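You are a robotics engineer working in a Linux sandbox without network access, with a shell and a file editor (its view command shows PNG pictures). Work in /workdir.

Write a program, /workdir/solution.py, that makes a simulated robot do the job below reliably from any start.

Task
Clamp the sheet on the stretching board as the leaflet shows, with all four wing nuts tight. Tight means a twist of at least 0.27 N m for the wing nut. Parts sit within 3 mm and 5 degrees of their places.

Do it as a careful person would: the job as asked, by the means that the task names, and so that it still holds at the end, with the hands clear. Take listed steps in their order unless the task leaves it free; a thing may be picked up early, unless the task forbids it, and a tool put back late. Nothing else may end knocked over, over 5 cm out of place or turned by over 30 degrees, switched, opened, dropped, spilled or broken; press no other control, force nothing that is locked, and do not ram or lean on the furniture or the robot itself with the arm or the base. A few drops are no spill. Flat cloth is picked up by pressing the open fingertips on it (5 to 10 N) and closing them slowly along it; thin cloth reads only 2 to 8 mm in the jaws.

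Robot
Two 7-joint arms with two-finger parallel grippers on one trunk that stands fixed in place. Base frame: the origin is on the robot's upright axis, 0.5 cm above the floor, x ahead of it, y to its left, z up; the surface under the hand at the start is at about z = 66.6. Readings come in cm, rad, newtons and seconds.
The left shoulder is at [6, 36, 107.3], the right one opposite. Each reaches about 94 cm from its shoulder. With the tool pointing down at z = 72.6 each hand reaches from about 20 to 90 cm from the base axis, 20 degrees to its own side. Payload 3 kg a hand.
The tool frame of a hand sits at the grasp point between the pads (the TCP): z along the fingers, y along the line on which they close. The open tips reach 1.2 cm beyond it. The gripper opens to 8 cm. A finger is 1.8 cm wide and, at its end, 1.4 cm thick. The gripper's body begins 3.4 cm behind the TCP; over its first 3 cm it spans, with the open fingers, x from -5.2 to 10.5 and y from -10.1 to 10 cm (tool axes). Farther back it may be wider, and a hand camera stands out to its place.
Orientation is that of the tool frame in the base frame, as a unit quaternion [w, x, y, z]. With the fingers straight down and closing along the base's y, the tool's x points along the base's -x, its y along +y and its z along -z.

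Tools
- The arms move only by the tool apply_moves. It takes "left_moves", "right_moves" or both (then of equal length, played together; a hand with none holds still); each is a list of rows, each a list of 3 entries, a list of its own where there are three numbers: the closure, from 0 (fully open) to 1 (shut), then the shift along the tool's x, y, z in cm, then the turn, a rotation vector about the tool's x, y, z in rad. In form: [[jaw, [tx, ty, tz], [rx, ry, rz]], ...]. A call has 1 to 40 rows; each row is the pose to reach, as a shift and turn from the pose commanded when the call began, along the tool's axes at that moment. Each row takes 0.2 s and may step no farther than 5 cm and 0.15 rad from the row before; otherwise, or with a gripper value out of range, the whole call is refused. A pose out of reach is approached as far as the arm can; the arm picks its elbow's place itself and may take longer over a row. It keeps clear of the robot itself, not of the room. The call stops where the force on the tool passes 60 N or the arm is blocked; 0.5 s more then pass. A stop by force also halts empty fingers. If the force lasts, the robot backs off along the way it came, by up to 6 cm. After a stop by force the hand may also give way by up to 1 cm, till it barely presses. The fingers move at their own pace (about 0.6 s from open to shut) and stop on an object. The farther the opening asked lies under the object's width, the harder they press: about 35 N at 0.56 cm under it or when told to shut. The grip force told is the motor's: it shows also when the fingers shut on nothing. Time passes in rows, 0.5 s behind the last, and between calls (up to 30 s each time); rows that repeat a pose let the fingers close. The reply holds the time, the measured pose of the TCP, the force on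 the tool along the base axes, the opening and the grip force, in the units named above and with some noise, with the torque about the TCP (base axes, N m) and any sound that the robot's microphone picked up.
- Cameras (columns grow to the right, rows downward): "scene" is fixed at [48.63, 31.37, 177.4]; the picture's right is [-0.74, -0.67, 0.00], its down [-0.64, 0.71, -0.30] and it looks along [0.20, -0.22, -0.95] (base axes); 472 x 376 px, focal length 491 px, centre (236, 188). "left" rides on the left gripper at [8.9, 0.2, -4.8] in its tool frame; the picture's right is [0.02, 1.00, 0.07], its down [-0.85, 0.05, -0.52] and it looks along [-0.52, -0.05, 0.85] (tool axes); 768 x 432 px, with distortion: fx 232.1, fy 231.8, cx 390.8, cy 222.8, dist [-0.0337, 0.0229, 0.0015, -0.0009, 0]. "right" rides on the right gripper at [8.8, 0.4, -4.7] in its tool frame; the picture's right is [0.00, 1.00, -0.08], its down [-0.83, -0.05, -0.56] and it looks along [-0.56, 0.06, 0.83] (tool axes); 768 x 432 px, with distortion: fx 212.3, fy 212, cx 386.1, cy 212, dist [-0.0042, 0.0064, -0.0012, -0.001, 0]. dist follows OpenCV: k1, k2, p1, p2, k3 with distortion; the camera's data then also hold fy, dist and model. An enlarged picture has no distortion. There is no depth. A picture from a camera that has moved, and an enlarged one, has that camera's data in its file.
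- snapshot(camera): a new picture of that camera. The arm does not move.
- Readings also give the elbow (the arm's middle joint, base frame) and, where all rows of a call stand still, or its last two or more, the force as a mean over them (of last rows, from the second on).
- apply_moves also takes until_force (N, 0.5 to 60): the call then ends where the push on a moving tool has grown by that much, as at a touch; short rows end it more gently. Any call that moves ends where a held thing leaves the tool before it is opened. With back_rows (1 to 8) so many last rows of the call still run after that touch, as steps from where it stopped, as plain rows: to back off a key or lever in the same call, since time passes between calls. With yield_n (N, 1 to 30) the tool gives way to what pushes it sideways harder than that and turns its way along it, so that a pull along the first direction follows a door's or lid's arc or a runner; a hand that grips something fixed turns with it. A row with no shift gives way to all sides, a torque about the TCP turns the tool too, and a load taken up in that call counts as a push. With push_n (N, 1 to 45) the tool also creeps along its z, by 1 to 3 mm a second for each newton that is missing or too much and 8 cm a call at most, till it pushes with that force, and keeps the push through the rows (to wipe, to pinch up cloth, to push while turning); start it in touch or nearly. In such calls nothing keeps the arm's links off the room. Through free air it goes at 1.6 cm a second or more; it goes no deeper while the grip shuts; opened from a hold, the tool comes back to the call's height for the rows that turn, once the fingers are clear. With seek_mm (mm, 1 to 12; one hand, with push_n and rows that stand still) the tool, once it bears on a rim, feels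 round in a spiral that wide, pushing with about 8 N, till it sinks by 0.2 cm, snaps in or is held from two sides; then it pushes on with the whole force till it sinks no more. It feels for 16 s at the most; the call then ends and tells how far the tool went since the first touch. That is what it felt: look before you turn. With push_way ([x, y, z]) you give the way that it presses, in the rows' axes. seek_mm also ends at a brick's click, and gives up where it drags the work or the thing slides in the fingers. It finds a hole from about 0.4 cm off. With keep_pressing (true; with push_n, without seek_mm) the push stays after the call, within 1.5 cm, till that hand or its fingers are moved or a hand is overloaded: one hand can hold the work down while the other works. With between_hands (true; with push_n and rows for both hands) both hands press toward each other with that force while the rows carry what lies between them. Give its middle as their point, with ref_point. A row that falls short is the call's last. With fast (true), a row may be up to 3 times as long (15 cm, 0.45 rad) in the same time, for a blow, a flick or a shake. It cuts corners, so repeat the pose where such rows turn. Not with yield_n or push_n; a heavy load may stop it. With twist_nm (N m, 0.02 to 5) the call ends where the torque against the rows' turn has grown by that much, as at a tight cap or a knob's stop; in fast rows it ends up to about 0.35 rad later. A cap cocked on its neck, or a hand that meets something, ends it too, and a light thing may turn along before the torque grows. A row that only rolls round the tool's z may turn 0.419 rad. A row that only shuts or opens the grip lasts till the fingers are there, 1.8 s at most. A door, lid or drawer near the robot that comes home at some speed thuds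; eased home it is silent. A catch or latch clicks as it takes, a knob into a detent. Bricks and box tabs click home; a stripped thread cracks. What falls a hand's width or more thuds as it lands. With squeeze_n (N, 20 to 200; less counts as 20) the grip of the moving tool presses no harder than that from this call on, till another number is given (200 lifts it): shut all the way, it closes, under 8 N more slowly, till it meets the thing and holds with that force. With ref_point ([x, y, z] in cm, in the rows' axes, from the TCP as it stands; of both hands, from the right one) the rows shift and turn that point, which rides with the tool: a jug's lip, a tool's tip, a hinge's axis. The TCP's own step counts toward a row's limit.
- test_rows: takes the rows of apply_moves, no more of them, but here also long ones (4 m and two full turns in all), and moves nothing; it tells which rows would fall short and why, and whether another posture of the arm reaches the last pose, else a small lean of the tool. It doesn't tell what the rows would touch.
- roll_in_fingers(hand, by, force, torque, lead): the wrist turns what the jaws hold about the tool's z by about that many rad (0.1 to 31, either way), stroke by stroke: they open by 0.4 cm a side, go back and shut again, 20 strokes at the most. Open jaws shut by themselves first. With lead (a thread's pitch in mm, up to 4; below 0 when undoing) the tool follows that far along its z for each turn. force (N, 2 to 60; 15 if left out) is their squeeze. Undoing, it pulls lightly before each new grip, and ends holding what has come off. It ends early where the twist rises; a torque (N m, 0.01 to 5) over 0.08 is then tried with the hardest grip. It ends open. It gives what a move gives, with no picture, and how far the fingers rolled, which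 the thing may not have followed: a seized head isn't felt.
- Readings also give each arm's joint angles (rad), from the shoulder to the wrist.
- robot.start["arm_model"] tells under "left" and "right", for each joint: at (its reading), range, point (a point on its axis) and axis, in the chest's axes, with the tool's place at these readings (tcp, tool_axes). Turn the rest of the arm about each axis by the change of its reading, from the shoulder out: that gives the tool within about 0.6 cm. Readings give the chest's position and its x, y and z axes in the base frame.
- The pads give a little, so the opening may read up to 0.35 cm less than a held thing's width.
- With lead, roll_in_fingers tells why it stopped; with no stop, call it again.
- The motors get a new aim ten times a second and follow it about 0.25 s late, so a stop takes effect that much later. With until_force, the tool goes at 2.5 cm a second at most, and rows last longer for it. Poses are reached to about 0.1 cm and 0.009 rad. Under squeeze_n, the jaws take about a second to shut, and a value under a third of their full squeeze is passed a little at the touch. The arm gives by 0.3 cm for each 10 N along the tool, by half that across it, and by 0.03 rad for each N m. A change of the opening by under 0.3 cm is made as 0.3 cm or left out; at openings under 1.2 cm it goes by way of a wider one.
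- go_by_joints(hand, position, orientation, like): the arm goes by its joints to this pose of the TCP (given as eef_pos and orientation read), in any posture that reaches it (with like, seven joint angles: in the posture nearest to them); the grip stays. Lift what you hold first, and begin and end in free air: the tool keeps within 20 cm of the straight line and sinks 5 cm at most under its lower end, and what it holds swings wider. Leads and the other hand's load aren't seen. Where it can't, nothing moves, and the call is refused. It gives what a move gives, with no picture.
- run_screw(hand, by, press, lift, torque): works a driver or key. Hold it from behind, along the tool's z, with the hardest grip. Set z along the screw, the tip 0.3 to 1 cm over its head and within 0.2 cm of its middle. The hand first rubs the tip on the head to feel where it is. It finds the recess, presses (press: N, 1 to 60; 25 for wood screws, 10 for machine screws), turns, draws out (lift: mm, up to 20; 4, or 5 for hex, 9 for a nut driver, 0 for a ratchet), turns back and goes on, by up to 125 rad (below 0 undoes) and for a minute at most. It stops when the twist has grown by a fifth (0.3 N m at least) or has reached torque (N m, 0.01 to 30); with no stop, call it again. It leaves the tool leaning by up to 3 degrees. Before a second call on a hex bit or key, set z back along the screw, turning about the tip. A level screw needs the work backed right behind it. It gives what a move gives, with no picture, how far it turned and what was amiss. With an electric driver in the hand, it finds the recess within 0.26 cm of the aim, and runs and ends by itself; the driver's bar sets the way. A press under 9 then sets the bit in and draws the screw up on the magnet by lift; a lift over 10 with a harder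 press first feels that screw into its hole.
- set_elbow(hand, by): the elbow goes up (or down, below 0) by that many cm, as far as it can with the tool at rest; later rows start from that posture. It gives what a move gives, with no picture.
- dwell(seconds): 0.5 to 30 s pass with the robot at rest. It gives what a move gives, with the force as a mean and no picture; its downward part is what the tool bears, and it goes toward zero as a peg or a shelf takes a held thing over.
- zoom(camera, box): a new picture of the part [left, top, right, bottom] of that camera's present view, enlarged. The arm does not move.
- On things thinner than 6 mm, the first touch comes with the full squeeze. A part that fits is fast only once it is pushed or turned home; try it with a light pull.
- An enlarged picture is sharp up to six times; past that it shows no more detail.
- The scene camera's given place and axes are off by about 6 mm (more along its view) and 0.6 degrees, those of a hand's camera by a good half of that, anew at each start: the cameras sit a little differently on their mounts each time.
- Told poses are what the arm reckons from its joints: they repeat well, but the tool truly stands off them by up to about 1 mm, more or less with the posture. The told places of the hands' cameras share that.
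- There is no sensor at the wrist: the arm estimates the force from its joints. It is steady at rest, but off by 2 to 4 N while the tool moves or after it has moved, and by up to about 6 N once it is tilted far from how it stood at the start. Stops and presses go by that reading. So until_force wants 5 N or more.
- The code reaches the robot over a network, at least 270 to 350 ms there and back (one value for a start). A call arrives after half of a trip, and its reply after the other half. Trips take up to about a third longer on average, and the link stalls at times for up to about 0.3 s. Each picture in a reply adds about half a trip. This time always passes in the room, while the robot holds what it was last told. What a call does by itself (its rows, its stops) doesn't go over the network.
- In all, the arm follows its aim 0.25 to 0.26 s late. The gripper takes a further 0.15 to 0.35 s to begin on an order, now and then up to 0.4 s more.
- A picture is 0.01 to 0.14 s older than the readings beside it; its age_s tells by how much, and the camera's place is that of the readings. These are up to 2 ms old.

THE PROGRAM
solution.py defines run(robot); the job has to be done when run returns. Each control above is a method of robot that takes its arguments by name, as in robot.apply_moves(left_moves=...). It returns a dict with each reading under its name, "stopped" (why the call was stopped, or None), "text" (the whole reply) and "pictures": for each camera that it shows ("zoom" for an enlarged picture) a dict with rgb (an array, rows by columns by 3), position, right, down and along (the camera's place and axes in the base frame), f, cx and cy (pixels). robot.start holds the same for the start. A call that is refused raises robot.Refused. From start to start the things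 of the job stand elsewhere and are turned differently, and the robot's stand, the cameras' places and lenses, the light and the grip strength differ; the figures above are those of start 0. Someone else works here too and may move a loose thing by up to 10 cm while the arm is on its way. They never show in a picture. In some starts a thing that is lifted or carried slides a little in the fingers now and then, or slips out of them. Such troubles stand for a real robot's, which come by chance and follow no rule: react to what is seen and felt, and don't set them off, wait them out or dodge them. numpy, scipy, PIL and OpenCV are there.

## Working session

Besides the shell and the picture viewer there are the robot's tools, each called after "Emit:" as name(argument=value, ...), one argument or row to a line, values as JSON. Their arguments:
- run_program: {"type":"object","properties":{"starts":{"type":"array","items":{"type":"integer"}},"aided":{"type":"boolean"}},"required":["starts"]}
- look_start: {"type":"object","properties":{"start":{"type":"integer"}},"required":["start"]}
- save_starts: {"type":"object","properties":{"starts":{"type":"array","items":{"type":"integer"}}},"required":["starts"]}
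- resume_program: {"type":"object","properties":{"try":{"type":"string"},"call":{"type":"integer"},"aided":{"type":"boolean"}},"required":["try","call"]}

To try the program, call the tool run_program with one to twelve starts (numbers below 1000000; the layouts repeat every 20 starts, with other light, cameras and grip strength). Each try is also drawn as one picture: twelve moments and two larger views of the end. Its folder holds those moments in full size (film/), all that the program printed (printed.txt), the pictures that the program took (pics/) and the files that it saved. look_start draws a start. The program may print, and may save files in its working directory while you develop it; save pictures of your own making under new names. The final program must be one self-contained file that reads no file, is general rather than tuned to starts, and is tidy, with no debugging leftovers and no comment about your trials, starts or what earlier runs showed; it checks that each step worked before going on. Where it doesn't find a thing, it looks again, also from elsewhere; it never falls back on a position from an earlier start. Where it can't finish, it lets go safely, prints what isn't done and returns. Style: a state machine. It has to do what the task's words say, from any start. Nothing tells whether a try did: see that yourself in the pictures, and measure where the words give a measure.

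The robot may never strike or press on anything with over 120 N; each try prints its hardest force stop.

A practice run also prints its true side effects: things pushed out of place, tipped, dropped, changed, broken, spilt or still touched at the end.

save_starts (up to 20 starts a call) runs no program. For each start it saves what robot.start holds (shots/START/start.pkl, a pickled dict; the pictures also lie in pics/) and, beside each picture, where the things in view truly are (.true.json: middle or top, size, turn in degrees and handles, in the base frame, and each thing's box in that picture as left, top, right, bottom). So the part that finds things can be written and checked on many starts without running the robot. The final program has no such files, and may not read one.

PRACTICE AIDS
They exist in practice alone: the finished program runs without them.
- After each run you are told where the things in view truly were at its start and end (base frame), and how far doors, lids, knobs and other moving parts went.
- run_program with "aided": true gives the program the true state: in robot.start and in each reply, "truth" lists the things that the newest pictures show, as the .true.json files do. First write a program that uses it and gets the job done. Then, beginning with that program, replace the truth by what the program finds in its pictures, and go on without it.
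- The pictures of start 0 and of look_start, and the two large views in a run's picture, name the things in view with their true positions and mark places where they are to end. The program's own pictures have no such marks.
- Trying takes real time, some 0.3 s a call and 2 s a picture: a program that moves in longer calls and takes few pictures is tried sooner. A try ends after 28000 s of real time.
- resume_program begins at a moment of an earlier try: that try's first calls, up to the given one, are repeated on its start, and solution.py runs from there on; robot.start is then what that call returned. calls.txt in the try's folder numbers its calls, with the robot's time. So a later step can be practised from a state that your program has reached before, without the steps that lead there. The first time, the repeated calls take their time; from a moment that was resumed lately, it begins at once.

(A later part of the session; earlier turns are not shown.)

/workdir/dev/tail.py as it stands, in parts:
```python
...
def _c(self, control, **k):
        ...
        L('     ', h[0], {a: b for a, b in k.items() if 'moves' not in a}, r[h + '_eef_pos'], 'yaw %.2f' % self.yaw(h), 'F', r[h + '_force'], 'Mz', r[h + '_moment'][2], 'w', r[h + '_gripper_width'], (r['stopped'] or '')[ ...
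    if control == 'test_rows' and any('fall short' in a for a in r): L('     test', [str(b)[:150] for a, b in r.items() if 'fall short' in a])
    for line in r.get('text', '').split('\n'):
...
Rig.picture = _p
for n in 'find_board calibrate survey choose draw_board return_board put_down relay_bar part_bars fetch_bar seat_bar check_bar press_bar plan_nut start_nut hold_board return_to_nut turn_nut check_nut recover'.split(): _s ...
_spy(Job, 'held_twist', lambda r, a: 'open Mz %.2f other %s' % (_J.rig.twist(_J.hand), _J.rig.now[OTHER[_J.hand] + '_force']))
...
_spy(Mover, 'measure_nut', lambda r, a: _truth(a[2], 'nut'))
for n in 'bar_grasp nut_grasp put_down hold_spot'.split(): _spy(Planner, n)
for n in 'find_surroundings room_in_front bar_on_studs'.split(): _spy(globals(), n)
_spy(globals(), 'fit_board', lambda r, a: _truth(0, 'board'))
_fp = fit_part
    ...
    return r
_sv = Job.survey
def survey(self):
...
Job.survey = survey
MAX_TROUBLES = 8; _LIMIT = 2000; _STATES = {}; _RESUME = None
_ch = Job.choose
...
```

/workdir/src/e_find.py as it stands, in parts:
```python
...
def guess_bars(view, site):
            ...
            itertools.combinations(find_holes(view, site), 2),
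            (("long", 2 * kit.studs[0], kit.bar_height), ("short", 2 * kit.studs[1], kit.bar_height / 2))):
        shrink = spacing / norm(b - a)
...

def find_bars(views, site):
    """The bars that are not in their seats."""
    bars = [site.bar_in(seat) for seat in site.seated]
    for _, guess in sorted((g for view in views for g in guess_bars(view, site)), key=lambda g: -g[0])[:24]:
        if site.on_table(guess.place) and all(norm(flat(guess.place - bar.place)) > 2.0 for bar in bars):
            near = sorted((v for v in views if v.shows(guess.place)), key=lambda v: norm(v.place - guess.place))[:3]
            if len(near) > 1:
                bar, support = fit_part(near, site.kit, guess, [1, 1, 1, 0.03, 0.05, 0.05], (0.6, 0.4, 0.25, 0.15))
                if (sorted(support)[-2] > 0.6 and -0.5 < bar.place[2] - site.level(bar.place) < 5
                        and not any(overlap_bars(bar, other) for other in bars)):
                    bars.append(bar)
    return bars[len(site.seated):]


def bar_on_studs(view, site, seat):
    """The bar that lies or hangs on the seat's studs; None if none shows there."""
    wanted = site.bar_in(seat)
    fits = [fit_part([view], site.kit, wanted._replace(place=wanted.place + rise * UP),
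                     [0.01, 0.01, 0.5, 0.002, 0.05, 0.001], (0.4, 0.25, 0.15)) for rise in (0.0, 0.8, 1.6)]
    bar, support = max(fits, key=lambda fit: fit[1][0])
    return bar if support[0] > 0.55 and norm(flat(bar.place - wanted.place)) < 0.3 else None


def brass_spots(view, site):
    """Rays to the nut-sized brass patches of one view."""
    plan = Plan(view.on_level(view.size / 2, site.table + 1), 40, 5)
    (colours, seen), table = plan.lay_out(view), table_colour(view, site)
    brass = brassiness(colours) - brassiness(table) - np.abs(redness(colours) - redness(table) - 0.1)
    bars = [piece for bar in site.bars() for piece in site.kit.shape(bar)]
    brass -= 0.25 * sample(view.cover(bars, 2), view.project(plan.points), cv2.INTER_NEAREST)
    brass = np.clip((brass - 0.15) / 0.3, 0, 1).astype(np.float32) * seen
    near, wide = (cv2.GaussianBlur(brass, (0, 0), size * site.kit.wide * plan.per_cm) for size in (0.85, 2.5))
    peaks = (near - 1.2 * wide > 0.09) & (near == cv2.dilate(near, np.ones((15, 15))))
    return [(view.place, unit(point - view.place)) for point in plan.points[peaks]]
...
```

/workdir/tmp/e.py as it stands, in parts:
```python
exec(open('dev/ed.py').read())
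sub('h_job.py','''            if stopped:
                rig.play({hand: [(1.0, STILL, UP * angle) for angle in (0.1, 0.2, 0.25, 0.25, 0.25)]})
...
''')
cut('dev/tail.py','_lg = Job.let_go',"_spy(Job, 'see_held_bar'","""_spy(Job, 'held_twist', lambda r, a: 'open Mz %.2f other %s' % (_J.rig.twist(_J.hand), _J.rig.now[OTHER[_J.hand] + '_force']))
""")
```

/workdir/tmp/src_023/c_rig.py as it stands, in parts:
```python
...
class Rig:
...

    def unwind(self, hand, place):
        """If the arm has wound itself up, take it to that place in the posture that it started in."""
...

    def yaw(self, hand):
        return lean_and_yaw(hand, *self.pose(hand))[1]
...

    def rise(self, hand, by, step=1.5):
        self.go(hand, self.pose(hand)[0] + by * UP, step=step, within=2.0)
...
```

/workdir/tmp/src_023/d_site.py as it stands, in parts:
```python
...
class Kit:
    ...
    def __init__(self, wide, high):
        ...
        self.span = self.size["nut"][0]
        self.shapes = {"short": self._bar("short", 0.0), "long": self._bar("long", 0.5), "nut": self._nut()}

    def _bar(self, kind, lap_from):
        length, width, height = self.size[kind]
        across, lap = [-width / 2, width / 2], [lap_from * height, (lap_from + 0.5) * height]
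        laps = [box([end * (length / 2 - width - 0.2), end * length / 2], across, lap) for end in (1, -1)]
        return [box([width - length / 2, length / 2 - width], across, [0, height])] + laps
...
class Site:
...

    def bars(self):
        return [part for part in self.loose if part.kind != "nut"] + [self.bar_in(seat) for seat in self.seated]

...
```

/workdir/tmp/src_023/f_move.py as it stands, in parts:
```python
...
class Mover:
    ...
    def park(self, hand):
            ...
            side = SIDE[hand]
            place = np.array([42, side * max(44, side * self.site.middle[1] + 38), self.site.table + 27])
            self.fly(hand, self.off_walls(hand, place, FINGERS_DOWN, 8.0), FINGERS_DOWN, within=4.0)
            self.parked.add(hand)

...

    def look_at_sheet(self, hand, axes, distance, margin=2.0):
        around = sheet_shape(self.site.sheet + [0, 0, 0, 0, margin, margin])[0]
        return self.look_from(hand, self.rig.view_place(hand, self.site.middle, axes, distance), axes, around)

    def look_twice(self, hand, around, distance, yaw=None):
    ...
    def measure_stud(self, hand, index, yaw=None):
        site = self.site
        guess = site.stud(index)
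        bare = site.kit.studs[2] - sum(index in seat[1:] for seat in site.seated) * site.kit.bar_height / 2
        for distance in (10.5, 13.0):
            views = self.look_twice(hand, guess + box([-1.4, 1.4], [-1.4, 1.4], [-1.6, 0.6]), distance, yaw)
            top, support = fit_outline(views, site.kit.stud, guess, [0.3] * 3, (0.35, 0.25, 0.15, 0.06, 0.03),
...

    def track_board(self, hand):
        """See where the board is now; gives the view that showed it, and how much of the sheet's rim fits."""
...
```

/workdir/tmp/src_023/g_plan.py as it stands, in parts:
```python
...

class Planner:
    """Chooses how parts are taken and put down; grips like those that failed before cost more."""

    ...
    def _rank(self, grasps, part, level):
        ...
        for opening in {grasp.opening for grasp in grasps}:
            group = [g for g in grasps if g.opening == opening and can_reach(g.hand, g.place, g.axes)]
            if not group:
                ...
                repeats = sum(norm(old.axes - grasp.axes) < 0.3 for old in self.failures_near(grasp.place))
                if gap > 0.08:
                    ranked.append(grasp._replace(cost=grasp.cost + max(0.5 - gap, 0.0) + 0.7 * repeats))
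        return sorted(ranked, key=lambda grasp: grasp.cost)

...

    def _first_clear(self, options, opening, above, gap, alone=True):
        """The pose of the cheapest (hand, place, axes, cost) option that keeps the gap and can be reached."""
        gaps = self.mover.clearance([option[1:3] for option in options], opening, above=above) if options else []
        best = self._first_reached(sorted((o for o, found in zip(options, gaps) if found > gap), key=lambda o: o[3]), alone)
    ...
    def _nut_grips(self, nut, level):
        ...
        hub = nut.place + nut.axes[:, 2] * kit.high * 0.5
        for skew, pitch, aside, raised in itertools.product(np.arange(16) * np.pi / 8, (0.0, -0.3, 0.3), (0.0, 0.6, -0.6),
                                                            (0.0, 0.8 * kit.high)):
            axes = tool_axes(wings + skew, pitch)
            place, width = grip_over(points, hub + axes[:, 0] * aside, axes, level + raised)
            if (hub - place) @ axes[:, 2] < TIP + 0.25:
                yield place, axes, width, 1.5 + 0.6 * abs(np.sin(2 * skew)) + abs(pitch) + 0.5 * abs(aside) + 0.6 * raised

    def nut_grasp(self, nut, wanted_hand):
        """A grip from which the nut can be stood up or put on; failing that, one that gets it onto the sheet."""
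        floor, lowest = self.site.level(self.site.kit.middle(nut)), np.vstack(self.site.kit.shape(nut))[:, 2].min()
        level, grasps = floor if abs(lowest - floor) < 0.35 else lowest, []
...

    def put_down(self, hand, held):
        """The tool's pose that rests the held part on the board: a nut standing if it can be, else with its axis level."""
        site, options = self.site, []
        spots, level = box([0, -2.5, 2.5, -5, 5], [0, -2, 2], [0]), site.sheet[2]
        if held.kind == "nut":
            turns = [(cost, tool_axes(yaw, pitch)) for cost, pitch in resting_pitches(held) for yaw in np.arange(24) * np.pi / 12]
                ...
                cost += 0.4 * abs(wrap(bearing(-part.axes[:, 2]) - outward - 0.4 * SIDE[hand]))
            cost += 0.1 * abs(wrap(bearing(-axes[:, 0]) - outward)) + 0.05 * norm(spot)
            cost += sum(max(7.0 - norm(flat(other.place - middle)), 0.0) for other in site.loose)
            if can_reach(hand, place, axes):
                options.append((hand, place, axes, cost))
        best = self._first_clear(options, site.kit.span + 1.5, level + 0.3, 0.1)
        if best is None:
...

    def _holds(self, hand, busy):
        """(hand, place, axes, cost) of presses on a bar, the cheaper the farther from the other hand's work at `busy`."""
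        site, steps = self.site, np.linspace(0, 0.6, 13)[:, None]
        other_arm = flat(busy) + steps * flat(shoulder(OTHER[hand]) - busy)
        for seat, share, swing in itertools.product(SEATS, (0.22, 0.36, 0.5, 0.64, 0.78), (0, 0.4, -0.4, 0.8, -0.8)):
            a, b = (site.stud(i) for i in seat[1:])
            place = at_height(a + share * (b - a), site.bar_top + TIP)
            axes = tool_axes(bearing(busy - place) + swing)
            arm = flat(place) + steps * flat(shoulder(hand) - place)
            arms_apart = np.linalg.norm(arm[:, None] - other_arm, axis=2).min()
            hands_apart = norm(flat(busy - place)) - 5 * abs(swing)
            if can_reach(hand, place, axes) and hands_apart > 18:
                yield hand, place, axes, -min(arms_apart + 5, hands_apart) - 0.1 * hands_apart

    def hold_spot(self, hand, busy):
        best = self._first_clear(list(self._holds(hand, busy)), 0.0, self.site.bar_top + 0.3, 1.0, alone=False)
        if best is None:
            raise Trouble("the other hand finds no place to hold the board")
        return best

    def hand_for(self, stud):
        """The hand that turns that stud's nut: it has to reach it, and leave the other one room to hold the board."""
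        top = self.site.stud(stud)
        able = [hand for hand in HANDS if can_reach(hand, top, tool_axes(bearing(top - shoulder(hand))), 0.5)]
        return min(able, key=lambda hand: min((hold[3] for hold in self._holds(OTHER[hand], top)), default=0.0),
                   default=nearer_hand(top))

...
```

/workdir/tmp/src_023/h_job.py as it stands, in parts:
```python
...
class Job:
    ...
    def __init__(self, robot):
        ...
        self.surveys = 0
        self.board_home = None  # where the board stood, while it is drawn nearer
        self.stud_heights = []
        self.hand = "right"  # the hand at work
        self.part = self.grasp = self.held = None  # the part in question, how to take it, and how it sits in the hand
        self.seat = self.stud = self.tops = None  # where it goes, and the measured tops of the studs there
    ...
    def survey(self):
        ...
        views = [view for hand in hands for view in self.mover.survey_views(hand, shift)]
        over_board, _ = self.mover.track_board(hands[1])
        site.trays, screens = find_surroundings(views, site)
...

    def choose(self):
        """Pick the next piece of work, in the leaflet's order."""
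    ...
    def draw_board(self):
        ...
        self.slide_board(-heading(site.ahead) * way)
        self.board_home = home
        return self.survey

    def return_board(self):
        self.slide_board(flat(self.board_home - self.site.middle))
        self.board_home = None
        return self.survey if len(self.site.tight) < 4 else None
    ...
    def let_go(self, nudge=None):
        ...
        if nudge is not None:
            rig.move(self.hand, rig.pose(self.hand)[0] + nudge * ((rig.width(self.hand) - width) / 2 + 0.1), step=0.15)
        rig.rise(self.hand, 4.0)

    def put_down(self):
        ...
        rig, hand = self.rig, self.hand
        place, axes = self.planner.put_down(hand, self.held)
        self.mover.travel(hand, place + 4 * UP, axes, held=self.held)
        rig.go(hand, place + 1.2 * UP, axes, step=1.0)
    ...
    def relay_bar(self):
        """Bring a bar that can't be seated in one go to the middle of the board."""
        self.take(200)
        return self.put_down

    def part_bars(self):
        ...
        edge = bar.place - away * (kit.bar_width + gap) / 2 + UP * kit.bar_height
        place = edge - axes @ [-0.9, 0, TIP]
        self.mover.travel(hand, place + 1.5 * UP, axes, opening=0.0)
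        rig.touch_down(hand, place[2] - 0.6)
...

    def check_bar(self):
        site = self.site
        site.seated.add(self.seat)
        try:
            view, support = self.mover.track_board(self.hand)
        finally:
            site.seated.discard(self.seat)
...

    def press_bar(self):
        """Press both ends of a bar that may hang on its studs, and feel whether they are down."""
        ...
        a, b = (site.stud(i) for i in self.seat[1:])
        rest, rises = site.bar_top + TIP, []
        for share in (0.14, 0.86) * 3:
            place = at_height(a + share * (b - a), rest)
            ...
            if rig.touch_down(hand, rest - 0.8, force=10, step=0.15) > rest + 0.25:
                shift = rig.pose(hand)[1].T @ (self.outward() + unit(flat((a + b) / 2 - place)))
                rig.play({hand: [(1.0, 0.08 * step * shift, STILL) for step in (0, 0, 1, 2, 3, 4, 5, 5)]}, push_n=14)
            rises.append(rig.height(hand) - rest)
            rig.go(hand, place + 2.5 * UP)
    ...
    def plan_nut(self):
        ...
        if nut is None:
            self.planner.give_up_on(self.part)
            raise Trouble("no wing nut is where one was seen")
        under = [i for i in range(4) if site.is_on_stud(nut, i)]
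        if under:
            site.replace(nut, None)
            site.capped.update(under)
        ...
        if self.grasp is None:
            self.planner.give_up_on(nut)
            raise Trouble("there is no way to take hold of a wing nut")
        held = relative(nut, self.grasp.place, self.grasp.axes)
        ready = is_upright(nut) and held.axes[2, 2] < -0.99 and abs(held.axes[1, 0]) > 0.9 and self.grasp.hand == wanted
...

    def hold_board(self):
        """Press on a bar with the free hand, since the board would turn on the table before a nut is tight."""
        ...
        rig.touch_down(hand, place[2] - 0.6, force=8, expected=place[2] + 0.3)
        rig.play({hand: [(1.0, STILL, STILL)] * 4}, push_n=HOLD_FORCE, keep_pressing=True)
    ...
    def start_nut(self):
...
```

```bash
cd /workdir && python3 - <<'E'
exec(open('dev/ed.py').read())
# --- finding bars
cut('e_find.py','def find_bars(','def brass_spots(','''def find_bars(views, site):
    """The bars that are not in their seats."""
    found = []
    for _, guess in sorted((g for view in views for g in guess_bars(view, site)), key=lambda g: -g[0])[:24]:
        near = sorted((v for v in views if v.shows(guess.place)), key=lambda v: norm(v.place - guess.place))[:3]
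        if len(near) > 1 and site.on_table(guess.place) and all(norm(flat(guess.place - f[1].place)) > 2 for f in found):
            bar, support = fit_part(near, site.kit, guess, [1, 1, 1, 0.03, 0.05, 0.05], (0.6, 0.4, 0.25, 0.15))
            if sorted(support)[-2] > 0.75 and -0.5 < bar.place[2] - site.level(bar.place) < 5:
                found.append((np.mean(support), bar))
    bars = [site.bar_in(seat) for seat in site.seated]
    for _, bar in sorted(found, key=lambda f: -f[0]):
        if sum(other.kind == bar.kind for other in bars) < 2 and not any(overlap_bars(bar, other) for other in bars):
            bars.append(bar)
    return bars[len(site.seated):]


def bar_on_studs(views, site, seat):
    """The bar that has at least one of its holes at a stud of the seat; None if none shows there."""
    kit, feet = site.kit, [at_height(site.stud(i), site.sheet[2]) for i in seat[1:]]
    on_top, across = UP * (kit.studs[2] - kit.lap[seat[0]]), site.bar_in(seat).axes[:, 1]
    strays = [on_top] + [across * aside for aside in (1.7, -1.7, 3.0, -3.0, 4.5, -4.5)]
    best, best_support = None, 0.65
    for shifts in [(UP * 0.2, UP * 0.2), (on_top, on_top)] + [(STILL, s)[::way] for s in strays for way in (1, -1)]:
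        a, b = np.add(feet, shifts)
        axes = turn(UP * bearing(b - a)) @ turn([0, (a - b)[2] / norm(a - b), 0])
        bar, support = fit_part(views, kit, Part(seat[0], (a + b) / 2, axes), [0.2, 0.2, 0.3, 0.01, 0.03, 0.03],
                                (0.5, 0.3, 0.15))
        if np.mean(support) > best_support and min(norm(flat(off)) for off in site.holes_off(bar, seat)) < 0.5:
            best, best_support = bar, np.mean(support) + 0.03
    return best


''')
sub('e_find.py','''(("long", 2 * kit.studs[0], kit.bar_height), ("short", 2 * kit.studs[1], kit.bar_height / 2))):''','''(("long", 2 * kit.studs[0], kit.bar_height), ("short", 2 * kit.studs[1], kit.bar_height / 2))):''')
# --- site
sub('d_site.py','''        self.shapes = {"short": self._bar("short", 0.0), "long": self._bar("long", 0.5), "nut": self._nut()}

    def _bar(self, kind, lap_from):
        length, width, height = self.size[kind]
        across, lap = [-width / 2, width / 2], [lap_from * height, (lap_from + 0.5) * height]
''','''        self.lap = {"short": 0.0, "long": self.bar_height / 2}  # how far a bar's thin ends lie over its underside
        self.shapes = {"short": self._bar("short"), "long": self._bar("long"), "nut": self._nut()}

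    def _bar(self, kind):
        length, width, height = self.size[kind]
        across, lap = [-width / 2, width / 2], [self.lap[kind], self.lap[kind] + height / 2]
''')
sub('d_site.py','''    def bars(self):
''','''    def holes_off(self, bar, seat):
        """How far each of the bar's holes is from where it belongs in that seat."""
        wanted = self.bar_in(seat)
        half = flat(self.stud(seat[2]) - wanted.place)
        return [bar.place - wanted.place + end * (norm(half) * bar.axes[:, 0] - half) for end in (-1, 1)]

    def is_threaded(self, bar, seat):
        """Whether both studs of the seat stand through the bar's holes."""
        return bar is not None and all(norm(flat(off)) < 0.7 and abs(off[2]) < 1.15 * self.kit.high
                                       for off in self.holes_off(bar, seat))

    def is_covered(self, index):
        """Whether a loose bar lies at that stud."""
        blocks = [self.kit.block(part) for part in self.loose if part.kind != "nut"]
        return clearance(blocks, balls([STILL], 1.0), [(self.stud(index) - UP, np.eye(3))])[0] < 0

    def bars(self):
''')
# --- mover
sub('f_move.py','''            place = np.array([42, side * max(44, side * self.site.middle[1] + 38), self.site.table + 27])
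            self.fly(hand, self.off_walls(hand, place, FINGERS_DOWN, 8.0), FINGERS_DOWN, within=4.0)
''','''            place = np.array([50, side * max(44, side * self.site.middle[1] + 40), self.site.table + 27])
            self.fly(hand, self.off_walls(hand, place, FINGERS_DOWN, 8.0), FINGERS_DOWN, within=4.0)
            self.rig.straighten(hand)
''')
sub('f_move.py','''    def look_at_sheet(self, hand, axes, distance, margin=2.0):
        around = sheet_shape(self.site.sheet + [0, 0, 0, 0, margin, margin])[0]
        return self.look_from(hand, self.rig.view_place(hand, self.site.middle, axes, distance), axes, around)
''','''    def look_at_sheet(self, hand, axes, distance, margin=2.0, shift=STILL):
        around = sheet_shape(self.site.sheet + [0, 0, 0, 0, margin, margin])[0]
        return self.look_from(hand, self.rig.view_place(hand, self.site.middle + shift, axes, distance), axes, around)
''')
sub('f_move.py','''        guess = site.stud(index)
''','''        guess = site.stud(index)
        if site.is_covered(index):
            return guess
''')
cut('f_move.py','    def track_board(',None,'''    def track_board(self, hand, unsure=None):
        """See where the board is now, leaving out the side of the seat `unsure`; gives the view that showed it."""
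        site, reaches = self.site, (1.5, 0.8, 0.35, 0.2, 0.12)
        for swing in (0.0, 0.5, -0.5):
            view = self.look_at_sheet(hand, tool_axes(site.ahead + swing, self.rig.downward_pitch(hand)), 27, 10.0)
            fits = [(*fit_board(view, site, site.sheet[[0, 1, 3]], these, unsure), view) for these in (reaches[2:], reaches)]
            if max(fit[1] for fit in fits) < 0.8:
                view = self.rig.picture(hand)
                fits.append((*fit_board(view, site, search_board(view, site), reaches, unsure), view))
            x, support, view = max(fits, key=lambda fit: fit[1] + 0.06 * (fit is fits[0]))
            if support > 0.55:
                site.sheet[[0, 1, 3]] = x
                return view
        raise Trouble("the board isn't where it was")

    def see_seat(self, hand, seat):
        """The bar at that seat's studs; None if there is none."""
        views = [self.track_board(hand, seat)]
        axes, shift = self.rig.pose(hand)[1], turn(UP * self.site.ahead) @ [-7, 7 * SIDE[hand], 0]
        return bar_on_studs(views + [self.look_at_sheet(hand, axes, 27, 10.0, shift)], self.site, seat)
''')
# --- rig
cut('c_rig.py','    def unwind(','    def yaw(','''    def straighten(self, hand):
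        """Raise an elbow that has sunk to one side and unwind the arm, while the tool stays in its place."""
        place, axes = self.pose(hand)
        if abs((self.now[hand + "_elbow"] - shoulder(hand)) @ np.cross(UP, unit(wrist_out(hand, place, axes)))) > 7:
            self.call("set_elbow", hand=hand, by=30.0)
        joints = self.now[hand + "_joint angles"]
        if abs(joints[2]) > 1.4 or abs(joints[4]) > 1.8:
            self.call("go_by_joints", hand=hand, position=place.tolist(), orientation=list(self.now[hand + "_orientation"]),
                      like=list(self.robot.start[hand + "_joint angles"]))

''')
# --- planner
cut('g_plan.py','''        for skew, pitch, aside, raised in itertools.product(''','    def nut_grasp(','''        for skew, pitch, aside, raised in itertools.product(
                np.arange(16) * np.pi / 8, (0.0, -0.3, 0.3, 0.6, 0.78), (0.0, 0.6, -0.6), (0.0, 0.8 * kit.high)):
            axes = tool_axes(wings + skew, pitch)
            place, width = grip_over(points, hub + axes[:, 0] * aside, axes, level + raised)
            may_wedge = abs(axes[:, 1] @ nut.axes[:, 2]) > 0.8 and aside == 0  # a finger between the wings
            if (hub - place) @ axes[:, 2] < TIP + 0.25:
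                cost = 2.3 + 0.6 * abs(np.sin(2 * skew)) + abs(pitch) + 0.5 * abs(aside) + 0.6 * raised + 1.5 * may_wedge
                yield place, axes, width, cost

''')
sub('g_plan.py','''    def put_down(self, hand, held):
        """The tool's pose that rests the held part on the board: a nut standing if it can be, else with its axis level."""
        site, options = self.site, []
        spots, level = box([0, -2.5, 2.5, -5, 5], [0, -2, 2], [0]), site.sheet[2]
''','''    def put_down(self, hand, held, next_hand):
        """The tool's pose that rests the held part on the board: a nut standing if it can be, else with its axis level."""
        site, options = self.site, []
        spots, level = box([0, -3, 3, -6, 6], [0, -2.7, 2.7], [0]) * site.kit.wide, site.sheet[2]
''')
sub('g_plan.py','''+ 0.05 * norm(spot)
''','''+ 0.05 * norm(spot)
            cost += 0.5 * max(3.5 - reach_left(next_hand, middle + UP), 0.0)
''')
cut('g_plan.py','    def _holds(','    def hand_for(','''    def _holds(self, hand, busy):
        """(hand, place, axes, cost) of presses on a bar, the cheaper the clearer of the other arm's work at `busy`."""
        site = self.site
        other = np.vstack([balls(busy + box([0], [0], [4, 8, 12, 16]), 12.0), forearm_balls(OTHER[hand], busy, FINGERS_DOWN)])
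        for seat, share, swing, pitch in itertools.product(
                SEATS, (0.22, 0.36, 0.5, 0.64, 0.78), (0, 0.4, -0.4, 0.8, -0.8), (0.0, -0.15, -0.3)):
            a, b = (site.stud(i) for i in seat[1:])
            spot = at_height(a + share * (b - a), site.bar_top)
            axes = tool_axes(bearing(busy - spot) + swing, pitch)
            place = spot - axes @ [0.9 if pitch else 0.0, 0, TIP]
            if norm(flat(busy - spot)) > 16 and can_reach(hand, place, axes):
                own = np.vstack([balls(place + BODY_BALLS[:, :3] @ axes.T, BODY_BALLS[:, 3]), forearm_balls(hand, place, axes)])
                gap = (np.linalg.norm(own[:, None, :3] - other[:, :3], axis=2) - own[:, 3:] - other[:, 3]).min()
                yield hand, place, axes, max(9.0 - gap, 0.0) - 2 * pitch - 0.1 * norm(busy - spot)

    def hold_spot(self, hand, busy):
        best = self._first_clear(list(self._holds(hand, busy)), 0.0, self.site.bar_top + 0.3, 0.6, alone=False)
        if best is None:
            raise Trouble("the other hand finds no place to hold the board")
        return best

''')
sub('g_plan.py','''default=0.0),
                   default=nearer''','''default=20.0),
                   default=nearer''')
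sub('g_plan.py','''class Planner:
''','''def forearm_balls(hand, place, axes):
    wrist = place - WRIST * axes[:, 2]
    return balls(np.linspace(wrist, 0.6 * shoulder(hand) + 0.4 * wrist + 20 * UP, 10), 7.0)


class Planner:
''')
# --- job
cut('h_job.py','''        over_board, _ = self.mover.track_board(hands[1])''','    def choose(','''        if self.seat is None or self.seat in site.seated:
            self.mover.track_board(hands[1])
            self.seat = at_seat = None
        else:
            at_seat = self.mover.see_seat(hands[1], self.seat)
        site.trays, screens = find_surroundings(views, site)
        site.screens.update(screens)
        site.room = room_in_front(views, site)
        for view in views:
            view.mask_out(site.leaflet_face())
        site.loose = find_bars(views, site)
        if at_seat is not None:
            site.loose = [bar for bar in site.loose if not overlap_bars(bar, at_seat)]
        one_missing = self.seat is not None and sum(bar.kind == self.seat[0] for bar in site.bars()) < 2
        astray = at_seat is not None and not site.is_threaded(at_seat, self.seat)
        if one_missing and at_seat is not None:
            site.loose.append(at_seat)
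        site.loose += [nut for nut in find_nuts(views, site)
                       if all(norm(flat(nut.place - site.stud(i))) > 1.8 for i in site.capped)]
        if one_missing and not astray and not self.pressed:
            site.replace(at_seat, None)
            return self.press_bar
        return self.choose

''')
sub('h_job.py','''        self.stud_heights = []
''','''        self.stud_heights = []
        self.pressed = False  # whether the bar that was taken last has been pressed down since
''')
sub('h_job.py','''        self.take(200)
        if abs(self.rig.width(hand) - site.kit.bar_width) > 0.5:''','''        self.pressed = False
        self.take(200)
        if abs(self.rig.width(hand) - site.kit.bar_width) > 0.5:''')
cut('h_job.py','    def check_bar(','    def press_bar(','''    def check_bar(self):
        if not self.site.is_threaded(self.mover.see_seat(self.hand, self.seat), self.seat):
            raise Trouble("the bar isn't on its studs")
        return self.press_bar

''')
sub('h_job.py','''        rest, rises = site.bar_top + TIP, []
''','''        rest, rises, self.pressed = site.bar_top + TIP, [], True
''')
sub('h_job.py','''            rig.move(self.hand, rig.pose(self.hand)[0] + nudge * ((rig.width(self.hand) - width) / 2 + 0.1), step=0.15)
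''','''            place = rig.pose(self.hand)[0]
            rig.move(self.hand, place + nudge * ((rig.width(self.hand) - width) / 2 + 0.05), step=0.2)
            rig.move(self.hand, place)
''')
sub('h_job.py','''        place, axes = self.planner.put_down(hand, self.held)
''','''        next_hand = self.planner.hand_for(self.stud) if self.held.kind == "nut" else hand
        place, axes = self.planner.put_down(hand, self.held, next_hand)
''')
sub('h_job.py','''        rig.play({hand: [(1.0, STILL, STILL)] * 4}, push_n=HOLD_FORCE, keep_pressing=True)
''','''        rig.play({hand: [(1.0, STILL, STILL)] * 4}, push_n=HOLD_FORCE, push_way=(-axes[2]).tolist(), keep_pressing=True)
''')
sub('h_job.py','''            self.planner.give_up_on(self.part)
            raise Trouble("no wing nut is where one was seen")
''','''            self.planner.give_up_on(self.part)
            if norm(flat(point - site.middle)) < 12:
                raise Trouble("the wing nut has gone from the board")
            return self.choose
''')
sub('h_job.py','''            if self.site is not None:
                rig.unwind(hand, [48, 36 * SIDE[hand], self.site.table + 30])
''','')
sub('h_job.py','''        self.board_home = home
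''','''        self.board_home = home - heading(site.ahead) * min(way, 2.0)
''')
sub('h_job.py','''        self.slide_board(flat(self.board_home - self.site.middle))
''','''        if norm(self.board_home - self.site.middle) > 1.5:
            self.slide_board(flat(self.board_home - self.site.middle))
''')
sub('h_job.py','# where the board stood, while it is drawn nearer','# where the board is to go back to, while it is drawn nearer')
sub('dev/tail.py',"_spy(globals(), 'fit_board'","_spy(Rig, 'straighten', lambda r, a: '%s %s' % (_J.rig.now[a[1] + '_joint angles'], _J.rig.now[a[1] + '_elbow']))\n_spy(globals(), 'fit_board'")
sub('dev/tail.py',"    if control == 'test_rows'","    if control in ('set_elbow', 'go_by_joints'): L('     ', control, r['stopped'], r[k['hand'] + '_joint angles'], r[k['hand'] + '_elbow'])\n    if control == 'test_rows'")
sub('dev/tail.py',"_sv = Job.survey","_td = Rig.touch_down\ndef _t(self, hand, lowest, *a, **k):\n    r = _td(self, hand, lowest, *a, **k); L('     touch', traceback.extract_stack()[-2].name, '%.2f' % (r - lowest)); return r\nRig.touch_down = _t\n_sv = Job.survey")
E
cat > tmp/t3.py <<'E'
exec(open('dev/lib.py').read())
for s in range(20):
    site,m,pl=shot_site(s); out=[]; t=time.time()
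    for i in range(4):
        h=pl.hand_for(i); H=list(pl._holds(OTHER[h],site.stud(i)))
        if not H: out.append(h[0]+' none'); continue
        b=min(H,key=lambda o:o[3]); d=norm(flat(b[1]-site.stud(i))); p=np.arcsin(b[2][2,0])
        out.append('%s %.0f p%.2f gap%.1f'%(h[0],d,p,9-(b[3]+2*p+0.1*d)))
    print(s,out,'%.1f'%(time.time()-t))
site,m,pl=load_state('023_start145')
for P,x,z in (([92.32,17.3,79.55],[.54,.75,.38],[.76,-.63,.16]),):
    x=unit(x); z=unit(np.array(z)-x*(x@z)); t=time.time(); g=pl.nut_grasp(Part('nut',np.array(P),np.column_stack([x,np.cross(z,x),z])),'left'); print(g,time.time()-t)
print([(p.kind,p.place) for p in site.loose])
print([t for t in shot_truth(5) if t['name'].endswith('nut') and t['centre'][0]>90])
E
./mk.sh dev/tail.py; python3 tmp/t3.py
```

```text
0 ['l 26 p-0.30 gap9.0', 'r 25 p-0.15 gap9.0', 'r 19 p-0.30 gap3.3', 'l 21 p-0.30 gap5.3'] 0.2
1 ['r 27 p-0.15 gap9.1', 'l 27 p-0.15 gap9.1', 'l 27 p-0.15 gap9.1', 'r 28 p0.00 gap9.0'] 0.4
2 ['r 32 p0.00 gap9.0', 'l 29 p-0.30 gap9.1', 'l 32 p0.00 gap9.0', 'r 29 p-0.15 gap9.1'] 0.4
3 ['r 25 p-0.15 gap8.8', 'r 25 p-0.15 gap8.8', 'l 25 p-0.15 gap8.8', 'l 25 p-0.15 gap8.8'] 0.4
4 ['r 30 p0.00 gap9.0', 'r 30 p0.00 gap9.0', 'l 30 p0.00 gap9.0', 'l 30 p0.00 gap9.0'] 0.3
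5 ['r 30 p0.00 gap9.0', 'r 26 p-0.15 gap7.9', 'l 30 p0.00 gap9.0', 'l 28 p0.00 gap8.9'] 0.2
6 ['r 27 p0.00 gap8.9', 'r 27 p-0.15 gap9.1', 'l 27 p0.00 gap8.9', 'l 27 p0.00 gap8.9'] 0.3
7 ['l 26 p-0.15 gap9.1', 'l 26 p-0.15 gap9.1', 'r 26 p-0.15 gap9.1', 'r 26 p-0.15 gap9.1'] 0.4
8 ['r 31 p0.00 gap9.0', 'r 31 p0.00 gap9.0', 'l 31 p0.00 gap9.0', 'l 31 p0.00 gap9.0'] 0.4
9 ['r 30 p0.00 gap9.0', 'r 30 p0.00 gap9.0', 'l 30 p0.00 gap9.0', 'l 30 p0.00 gap9.0'] 0.4
10 ['l 26 p-0.30 gap9.1', 'r 28 p0.00 gap9.0', 'r 26 p-0.30 gap6.9', 'l 28 p-0.15 gap9.1'] 0.3
11 ['r 31 p0.00 gap8.8', 'l 30 p-0.15 gap9.1', 'l 31 p0.00 gap9.0', 'r 31 p0.00 gap9.0'] 0.4
12 ['l 32 p0.00 gap9.0', 'l 32 p0.00 gap9.0', 'r 32 p0.00 gap9.0', 'r 32 p0.00 gap9.0'] 0.4
13 ['l 30 p0.00 gap9.0', 'l 30 p0.00 gap9.0', 'r 30 p0.00 gap9.0', 'r 30 p0.00 gap9.0'] 0.4
14 ['r 29 p0.00 gap9.0', 'r 29 p0.00 gap9.0', 'l 29 p0.00 gap9.0', 'l 29 p0.00 gap9.0'] 0.4
15 ['l 26 p-0.15 gap9.1', 'r 26 p-0.15 gap9.1', 'r 26 p-0.15 gap9.1', 'l 24 p-0.30 gap8.7'] 0.3
16 ['l 25 p-0.15 gap9.0', 'r 25 p-0.15 gap9.0', 'r 25 p-0.15 gap9.0', 'l 26 p-0.30 gap9.1'] 0.4
17 ['r 25 p-0.30 gap9.1', 'l 27 p-0.15 gap9.1', 'l 27 p-0.15 gap9.1', 'r 28 p0.00 gap9.0'] 0.3
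18 ['l 29 p0.00 gap9.0', 'l 29 p0.00 gap9.0', 'r 29 p0.00 gap9.0', 'r 29 p0.00 gap9.0'] 0.4
19 ['l 28 p-0.30 gap9.1', 'r 28 p0.00 gap9.0', 'r 26 p-0.30 gap9.0', 'l 28 p0.00 gap9.0'] 0.3
None 0.045015811920166016
[('nut', array([97.181, 36.318, 79.497])), ('nut', array([92.439, 16.709, 78.914])), ('nut', array([79.778,  3.559, 80.881]))]
[{'name': 'wing nut', 'centre': [93.1, 16.8, 79.7], 'size': [3.7, 1.5, 2.0], 'yaw': 52.0, 'tilt': 79, 'foot_top_z': [78.1, 81.3], 'box': [344, 299, 359, 314]}, {'name': 'wing nut', 'centre': [96.3, 36.1, 80.2], 'size': [3.7, 1.5, 2.0], 'yaw': -111.0, 'tilt': 90, 'foot_top_z': [79.5, 81.0], 'box': [437, 318, 455, 329]}]
```

```bash
cd /workdir && cat > tmp/t4.py <<'E'
exec(open('dev/lib.py').read())
site,m,pl=load_state('023_start145')
print(site.trays,{k:(b.middle,bearing(b.axes[:,0])) for k,b in site.screens.items()},site.sheet)
def nut_of(P,x,z):
    x=unit(x); z=unit(np.array(z)-x*(x@z)); return Part('nut',np.array(P),np.column_stack([x,np.cross(z,x),z]))
a=np.radians(-111); N=[nut_of([92.32,17.3,79.55],[.54,.75,.38],[.76,-.63,.16])]
for sg in (1,-1):
    z=heading(a+sg*np.pi/2); N.append(nut_of(np.array([96.3,36.1,80.2])-z*1.0,heading(a),z))
site.loose=[]
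for nut in N:
    level=site.level(site.kit.middle(nut)); G=list(pl._nut_grips(nut,level))
    R=[g for g in G if reach_left('left',g[0],g[1])>0]
    print(len(G),len(R),'elbow ok',sum(elbow_stays_in('left',g[0],g[1]) for g in R),'can',sum(can_reach('left',g[0],g[1]) for g in R), pl.nut_grasp(nut,'left') is not None)
    rows=[(m.clearance([g[:2]],g[2]+.6,above=level+.25)[0],reach_left('left',g[0],g[1]),bearing(-g[1][:,0]),np.arcsin(g[1][2,0]),g[2],g[3],elbow_stays_in('left',g[0],g[1])) for g in R]
    for r in sorted(rows)[::-1][:7]: print('  ',np.array(r).round(2))
P=load_views('023_start145'); ims=[revive(p['view']).rgb for p in P if 296<=p['call']<=304]
sheet_of([cv2.resize(i,(600,340)) for i in ims[:4]],2,600)
E
python3 tmp/t4.py
```

```text
[array([95.502, 30.293, -0.665]), array([ 60.187, -19.752,  -0.713])] {'leaflet': (array([100.442, -13.357,  91.831]), -0.6048863168553413), 'wall 1': (array([118.221,  59.176, 128.914]), 0.9459100099395551)} [79.796  3.62  80.892  0.946 25.193 17.648]
272 13 elbow ok 13 can 7 False
   [-0.64  1.02  2.52  0.6   3.55  3.2   1.  ]
   [-0.64  0.38  2.52  0.6   3.55  2.9   1.  ]
   [-1.07  2.19  2.91  0.78  3.4   3.5   1.  ]
   [-1.07  1.68  2.52  0.78  3.55  3.08  1.  ]
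   [-1.07  1.52 -2.98  0.78  2.99  3.68  1.  ]
   [-1.07  1.37  2.91  0.78  3.4   3.8   1.  ]
   [-1.07  0.94  2.52  0.78  3.55  3.38  1.  ]
314 8 elbow ok 8 can 1 False
   [0.89 0.13 2.78 0.78 3.72 3.38 1.  ]
   [ 0.24  0.49 -3.12  0.78  3.55  3.8   1.  ]
   [0.2  0.88 2.78 0.78 3.72 3.08 1.  ]
   [0.01 0.2  2.78 0.6  3.72 3.2  1.  ]
   [-0.04  1.31 -3.12  0.78  3.55  3.5   1.  ]
   [-0.05  0.07 -3.12  0.6   3.55  3.32  1.  ]
   [-0.08  0.49 -2.72  0.78  3.03  3.68  1.  ]
314 6 elbow ok 6 can 0 False
   [0.9  0.1  2.78 0.78 3.72 3.08 1.  ]
   [0.67 0.23 2.78 0.75 3.72 1.12 1.  ]
   [0.42 0.53 2.93 0.75 3.68 1.42 1.  ]
   [ 0.22  0.54 -3.12  0.78  3.55  3.5   1.  ]
   [-0.05  0.01 -3.12  0.6   3.55  3.62  1.  ]
   [-0.11  0.19 -2.72  0.78  3.03  3.68  1.  ]
```

View /workdir/tmp/m.png

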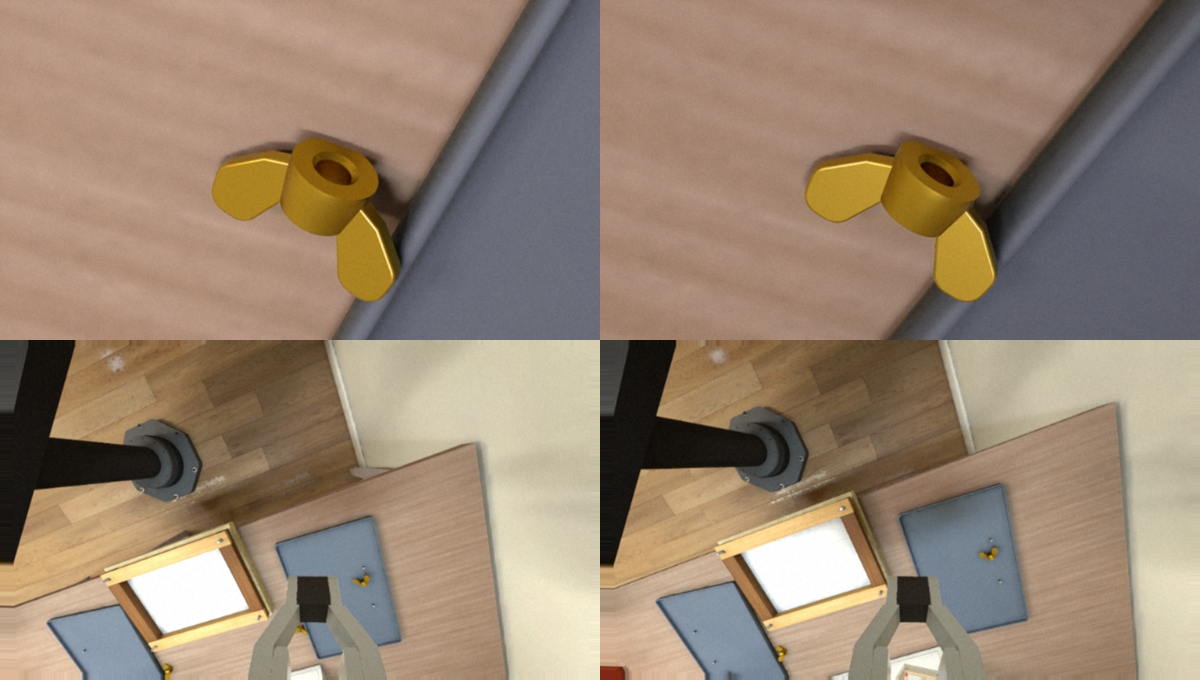

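```bash
cd /workdir && python3 - <<'E'
exec(open('dev/ed.py').read())
sub('g_plan.py','''can_reach(g.hand, g.place, g.axes)]''','''can_reach(g.hand, g.place, g.axes, 0.0)]''')
sub('g_plan.py','''                if gap > 0.08:
                    ranked.append(grasp._replace(cost=grasp.cost + max(0.5 - gap, 0.0) + 0.7 * repeats))
''','''                stretch = max(1.5 - reach_left(*grasp[:3]), 0.0)
                if gap > 0.08:
                    ranked.append(grasp._replace(cost=grasp.cost + max(0.5 - gap, 0.0) + 0.7 * repeats + 0.5 * stretch))
''')
sub('g_plan.py','''def forearm_balls(''','''def pressing_on(spot, axes):
    """The TCP at which the shut fingertips, flat or with their lower edge, rest on the spot."""
    return spot - axes @ [-0.9 * np.sign(round(axes[2, 0], 2)), 0, TIP]


def forearm_balls(''')
sub('g_plan.py','''spot - axes @ [0.9 if pitch else 0.0, 0, TIP]''','''pressing_on(spot, axes)''')
sub('g_plan.py','''    def put_down(self''','''    def nut_drag(self, nut, hand):
        """Where to press on a nut that no grip suits, and the shift that brings it nearer and into the open."""
        kit = self.site.kit
        hub = nut.place + nut.axes[:, 2] * 0.5 * kit.high
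        blocks = self.site.blocks(without=nut, above=hub[2] - 0.3)

        def worth(shift):
            gaps = clearance(blocks, balls([STILL], 0.0), [(kit.middle(nut) + s * shift, np.eye(3)) for s in (0.3, 0.6, 1)])
            return min(gaps.min(), 1.5) + 0.5 * min(gaps[-1], 3.5) + 0.2 * min(reach_left(hand, hub + shift), 3.0)
        shift = max((4.5 * heading(a) for a in np.arange(24) * np.pi / 12), key=worth)
        spot = hub + 0.55 * kit.wide * UP - 0.08 * shift
        options = [(hand, pressing_on(spot, axes), axes, pitch + 0.1 * abs(wrap(yaw - bearing(spot - shoulder(hand)))))
                   for yaw in np.arange(24) * np.pi / 12 for pitch in (0.0, 0.3, 0.55, 0.8) for axes in [tool_axes(yaw, pitch)]]
        best = self._first_clear([o for o in options if can_reach(*o[:3], 0.3)], 0.0, -0.25, above=hub[2], without=nut)
        if best is None:
            raise Trouble("there is no way to get at a wing nut")
        return (*best, shift)

    def put_down(self''')
sub('g_plan.py','''    def _first_clear(self, options, opening, above, gap, alone=True):''','''    def _first_clear(self, options, opening, gap, alone=True, **which):''')
sub('g_plan.py','''opening, above=above) if options''','''opening, **which) if options''')
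sub('g_plan.py','''site.kit.span + 1.5, level + 0.3, 0.1)''','''site.kit.span + 1.5, 0.1, above=level + 0.3)''')
sub('g_plan.py','''0.0, self.site.bar_top + 0.3, 0.6, alone=False)''','''0.0, 0.6, alone=False, above=self.site.bar_top + 0.3)''')
sub('h_job.py','''            self.planner.give_up_on(nut)
            raise Trouble("there is no way to take hold of a wing nut")
''','''            return self.drag_nut
''')
sub('h_job.py','''    def hold_board(self):''','''    def drag_nut(self):
        """Slide a nut that can't be gripped where it lies under the shut fingertips."""
        rig, nut = self.rig, self.part
        hand = self.hand = nearer_hand(nut.place)
        self.planner.give_up_on(nut)
        place, axes, shift = self.planner.nut_drag(nut, hand)
        self.mover.travel(hand, place + 2 * UP, axes, opening=0.0)
        rig.touch_down(hand, place[2] - 0.9, expected=place[2] + 0.5)
        rig.press(hand, 6.0, [shift * step / 12 for step in range(13)])
        rig.rise(hand, 4.0)
        self.site.replace(nut, nut._replace(place=nut.place + shift))
        return self.choose

    def hold_board(self):''')
sub('h_job.py','''        rig.play({hand: [(1.0, STILL, STILL)] * 4}, push_n=HOLD_FORCE, push_way=(-axes[2]).tolist(), keep_pressing=True)
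''','''        rig.press(hand, HOLD_FORCE, [STILL] * 4, keep_pressing=True)
''')
sub('h_job.py','''                shift = rig.pose(hand)[1].T @ (self.outward() + unit(flat((a + b) / 2 - place)))
                rig.play({hand: [(1.0, 0.08 * step * shift, STILL) for step in (0, 0, 1, 2, 3, 4, 5, 5)]}, push_n=14)
''','''                shift = self.outward() + unit(flat((a + b) / 2 - place))
                rig.press(hand, 14.0, [0.08 * step * shift for step in (0, 0, 1, 2, 3, 4, 5, 5)])
''')
sub('h_job.py','''            rig.play({hand: [(1.0, STILL, STILL)] * 4}, push_n=8, seek_mm=3)''','''            rig.press(hand, 8.0, [STILL] * 4, seek_mm=3)''')
sub('h_job.py','''        place = edge - axes @ [-0.9, 0, TIP]
''','''        place = pressing_on(edge, axes)
''')
sub('c_rig.py','''    def rise(self''','''    def press(self, hand, force, shifts, **options):
        """Press straight down with that force while going through the shifts."""
        axes = self.pose(hand)[1]
        self.play({hand: [(self.jaw[hand], shift @ axes, STILL) for shift in shifts]},
                  push_n=force, push_way=(-UP @ axes).tolist(), **options)

    def rise(self''')
sub('dev/tail.py',"plan_nut start_nut","plan_nut drag_nut start_nut")
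sub('dev/tail.py',"'bar_grasp nut_grasp ","'bar_grasp nut_grasp nut_drag ")
E
python3 -c "
import pickle
for r in ('145','153'): print(list(pickle.load(open('/workdir/runs/023_start%s/states.pkl'%r,'rb')))[:12])"
cat > tmp/x1.py <<'E'

def experiment(J):
    s = J.site
    for target in ((93, 17), (96.5, 36)):
        J.stud = max(range(4), key=lambda i: reach_left('left', s.stud(i)))
        J.part = min(s.nuts(), key=lambda n: norm(n.place[:2] - target))
        for _ in range(3):
            nxt = J.plan_nut()
            if nxt.__name__ == 'choose': break
            nxt()
            J.part = s.loose[-1]
            if nxt.__name__ == 'put_down':
                J.mover.measure_nut('left', s.kit.middle(J.part)); break
E
sh dev/res.sh 023_start145 295 tmp/x1.py
```

```text
[52, 84, 121, 154, 213, 255, 295, 318, 335, 412, 443, 460]
[52, 94, 132, 171, 206, 241, 279, 317, 341, 382, 400, 419]
```

```bash
cd /workdir && sed -i 's/_LIMIT = 2000/_LIMIT = 2700/' dev/tail.py && ./mk.sh dev/tail.py && python3 - <<'E'
exec(open('/workdir/tmp/t4.py').read().split("for nut in N")[0])
for nut in N:
    g=pl.nut_grasp(nut,'left'); print(g and (g.place,g.cost))
    p,a,s=pl.nut_drag(nut,'left'); print(p,bearing(-a[:,0]),np.arcsin(a[2,0]),s)
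E
python3 -m pyflakes solution.py 2>/dev/null | head
```

```text
[array([95.502, 30.293, -0.665]), array([ 60.187, -19.752,  -0.713])] {'leaflet': (array([100.442, -13.357,  91.831]), -0.6048863168553413), 'wall 1': (array([118.221,  59.176, 128.914]), 0.9459100099395551)} [79.796  3.62  80.892  0.946 25.193 17.648]
None
[92.859 16.882 81.751] 2.6179938779914944 0.8 [-3.897  2.25   0.   ]
(array([95.17 , 36.534, 80.983]), np.float64(3.4053964173104876))
[96.028 36.316 82.31 ] 2.8797932657906435 0.8 [-4.5  0.   0. ]
(array([95.707, 36.328, 80.989]), np.float64(1.7687981407084443))Traceback (most recent call last):
  File "<stdin>", line 4, in <module>
  File "/workdir/src/g_plan.py", line 183, in nut_drag
    raise Trouble("there is no way to get at a wing nut")
Trouble: there is no way to get at a wing nut
```

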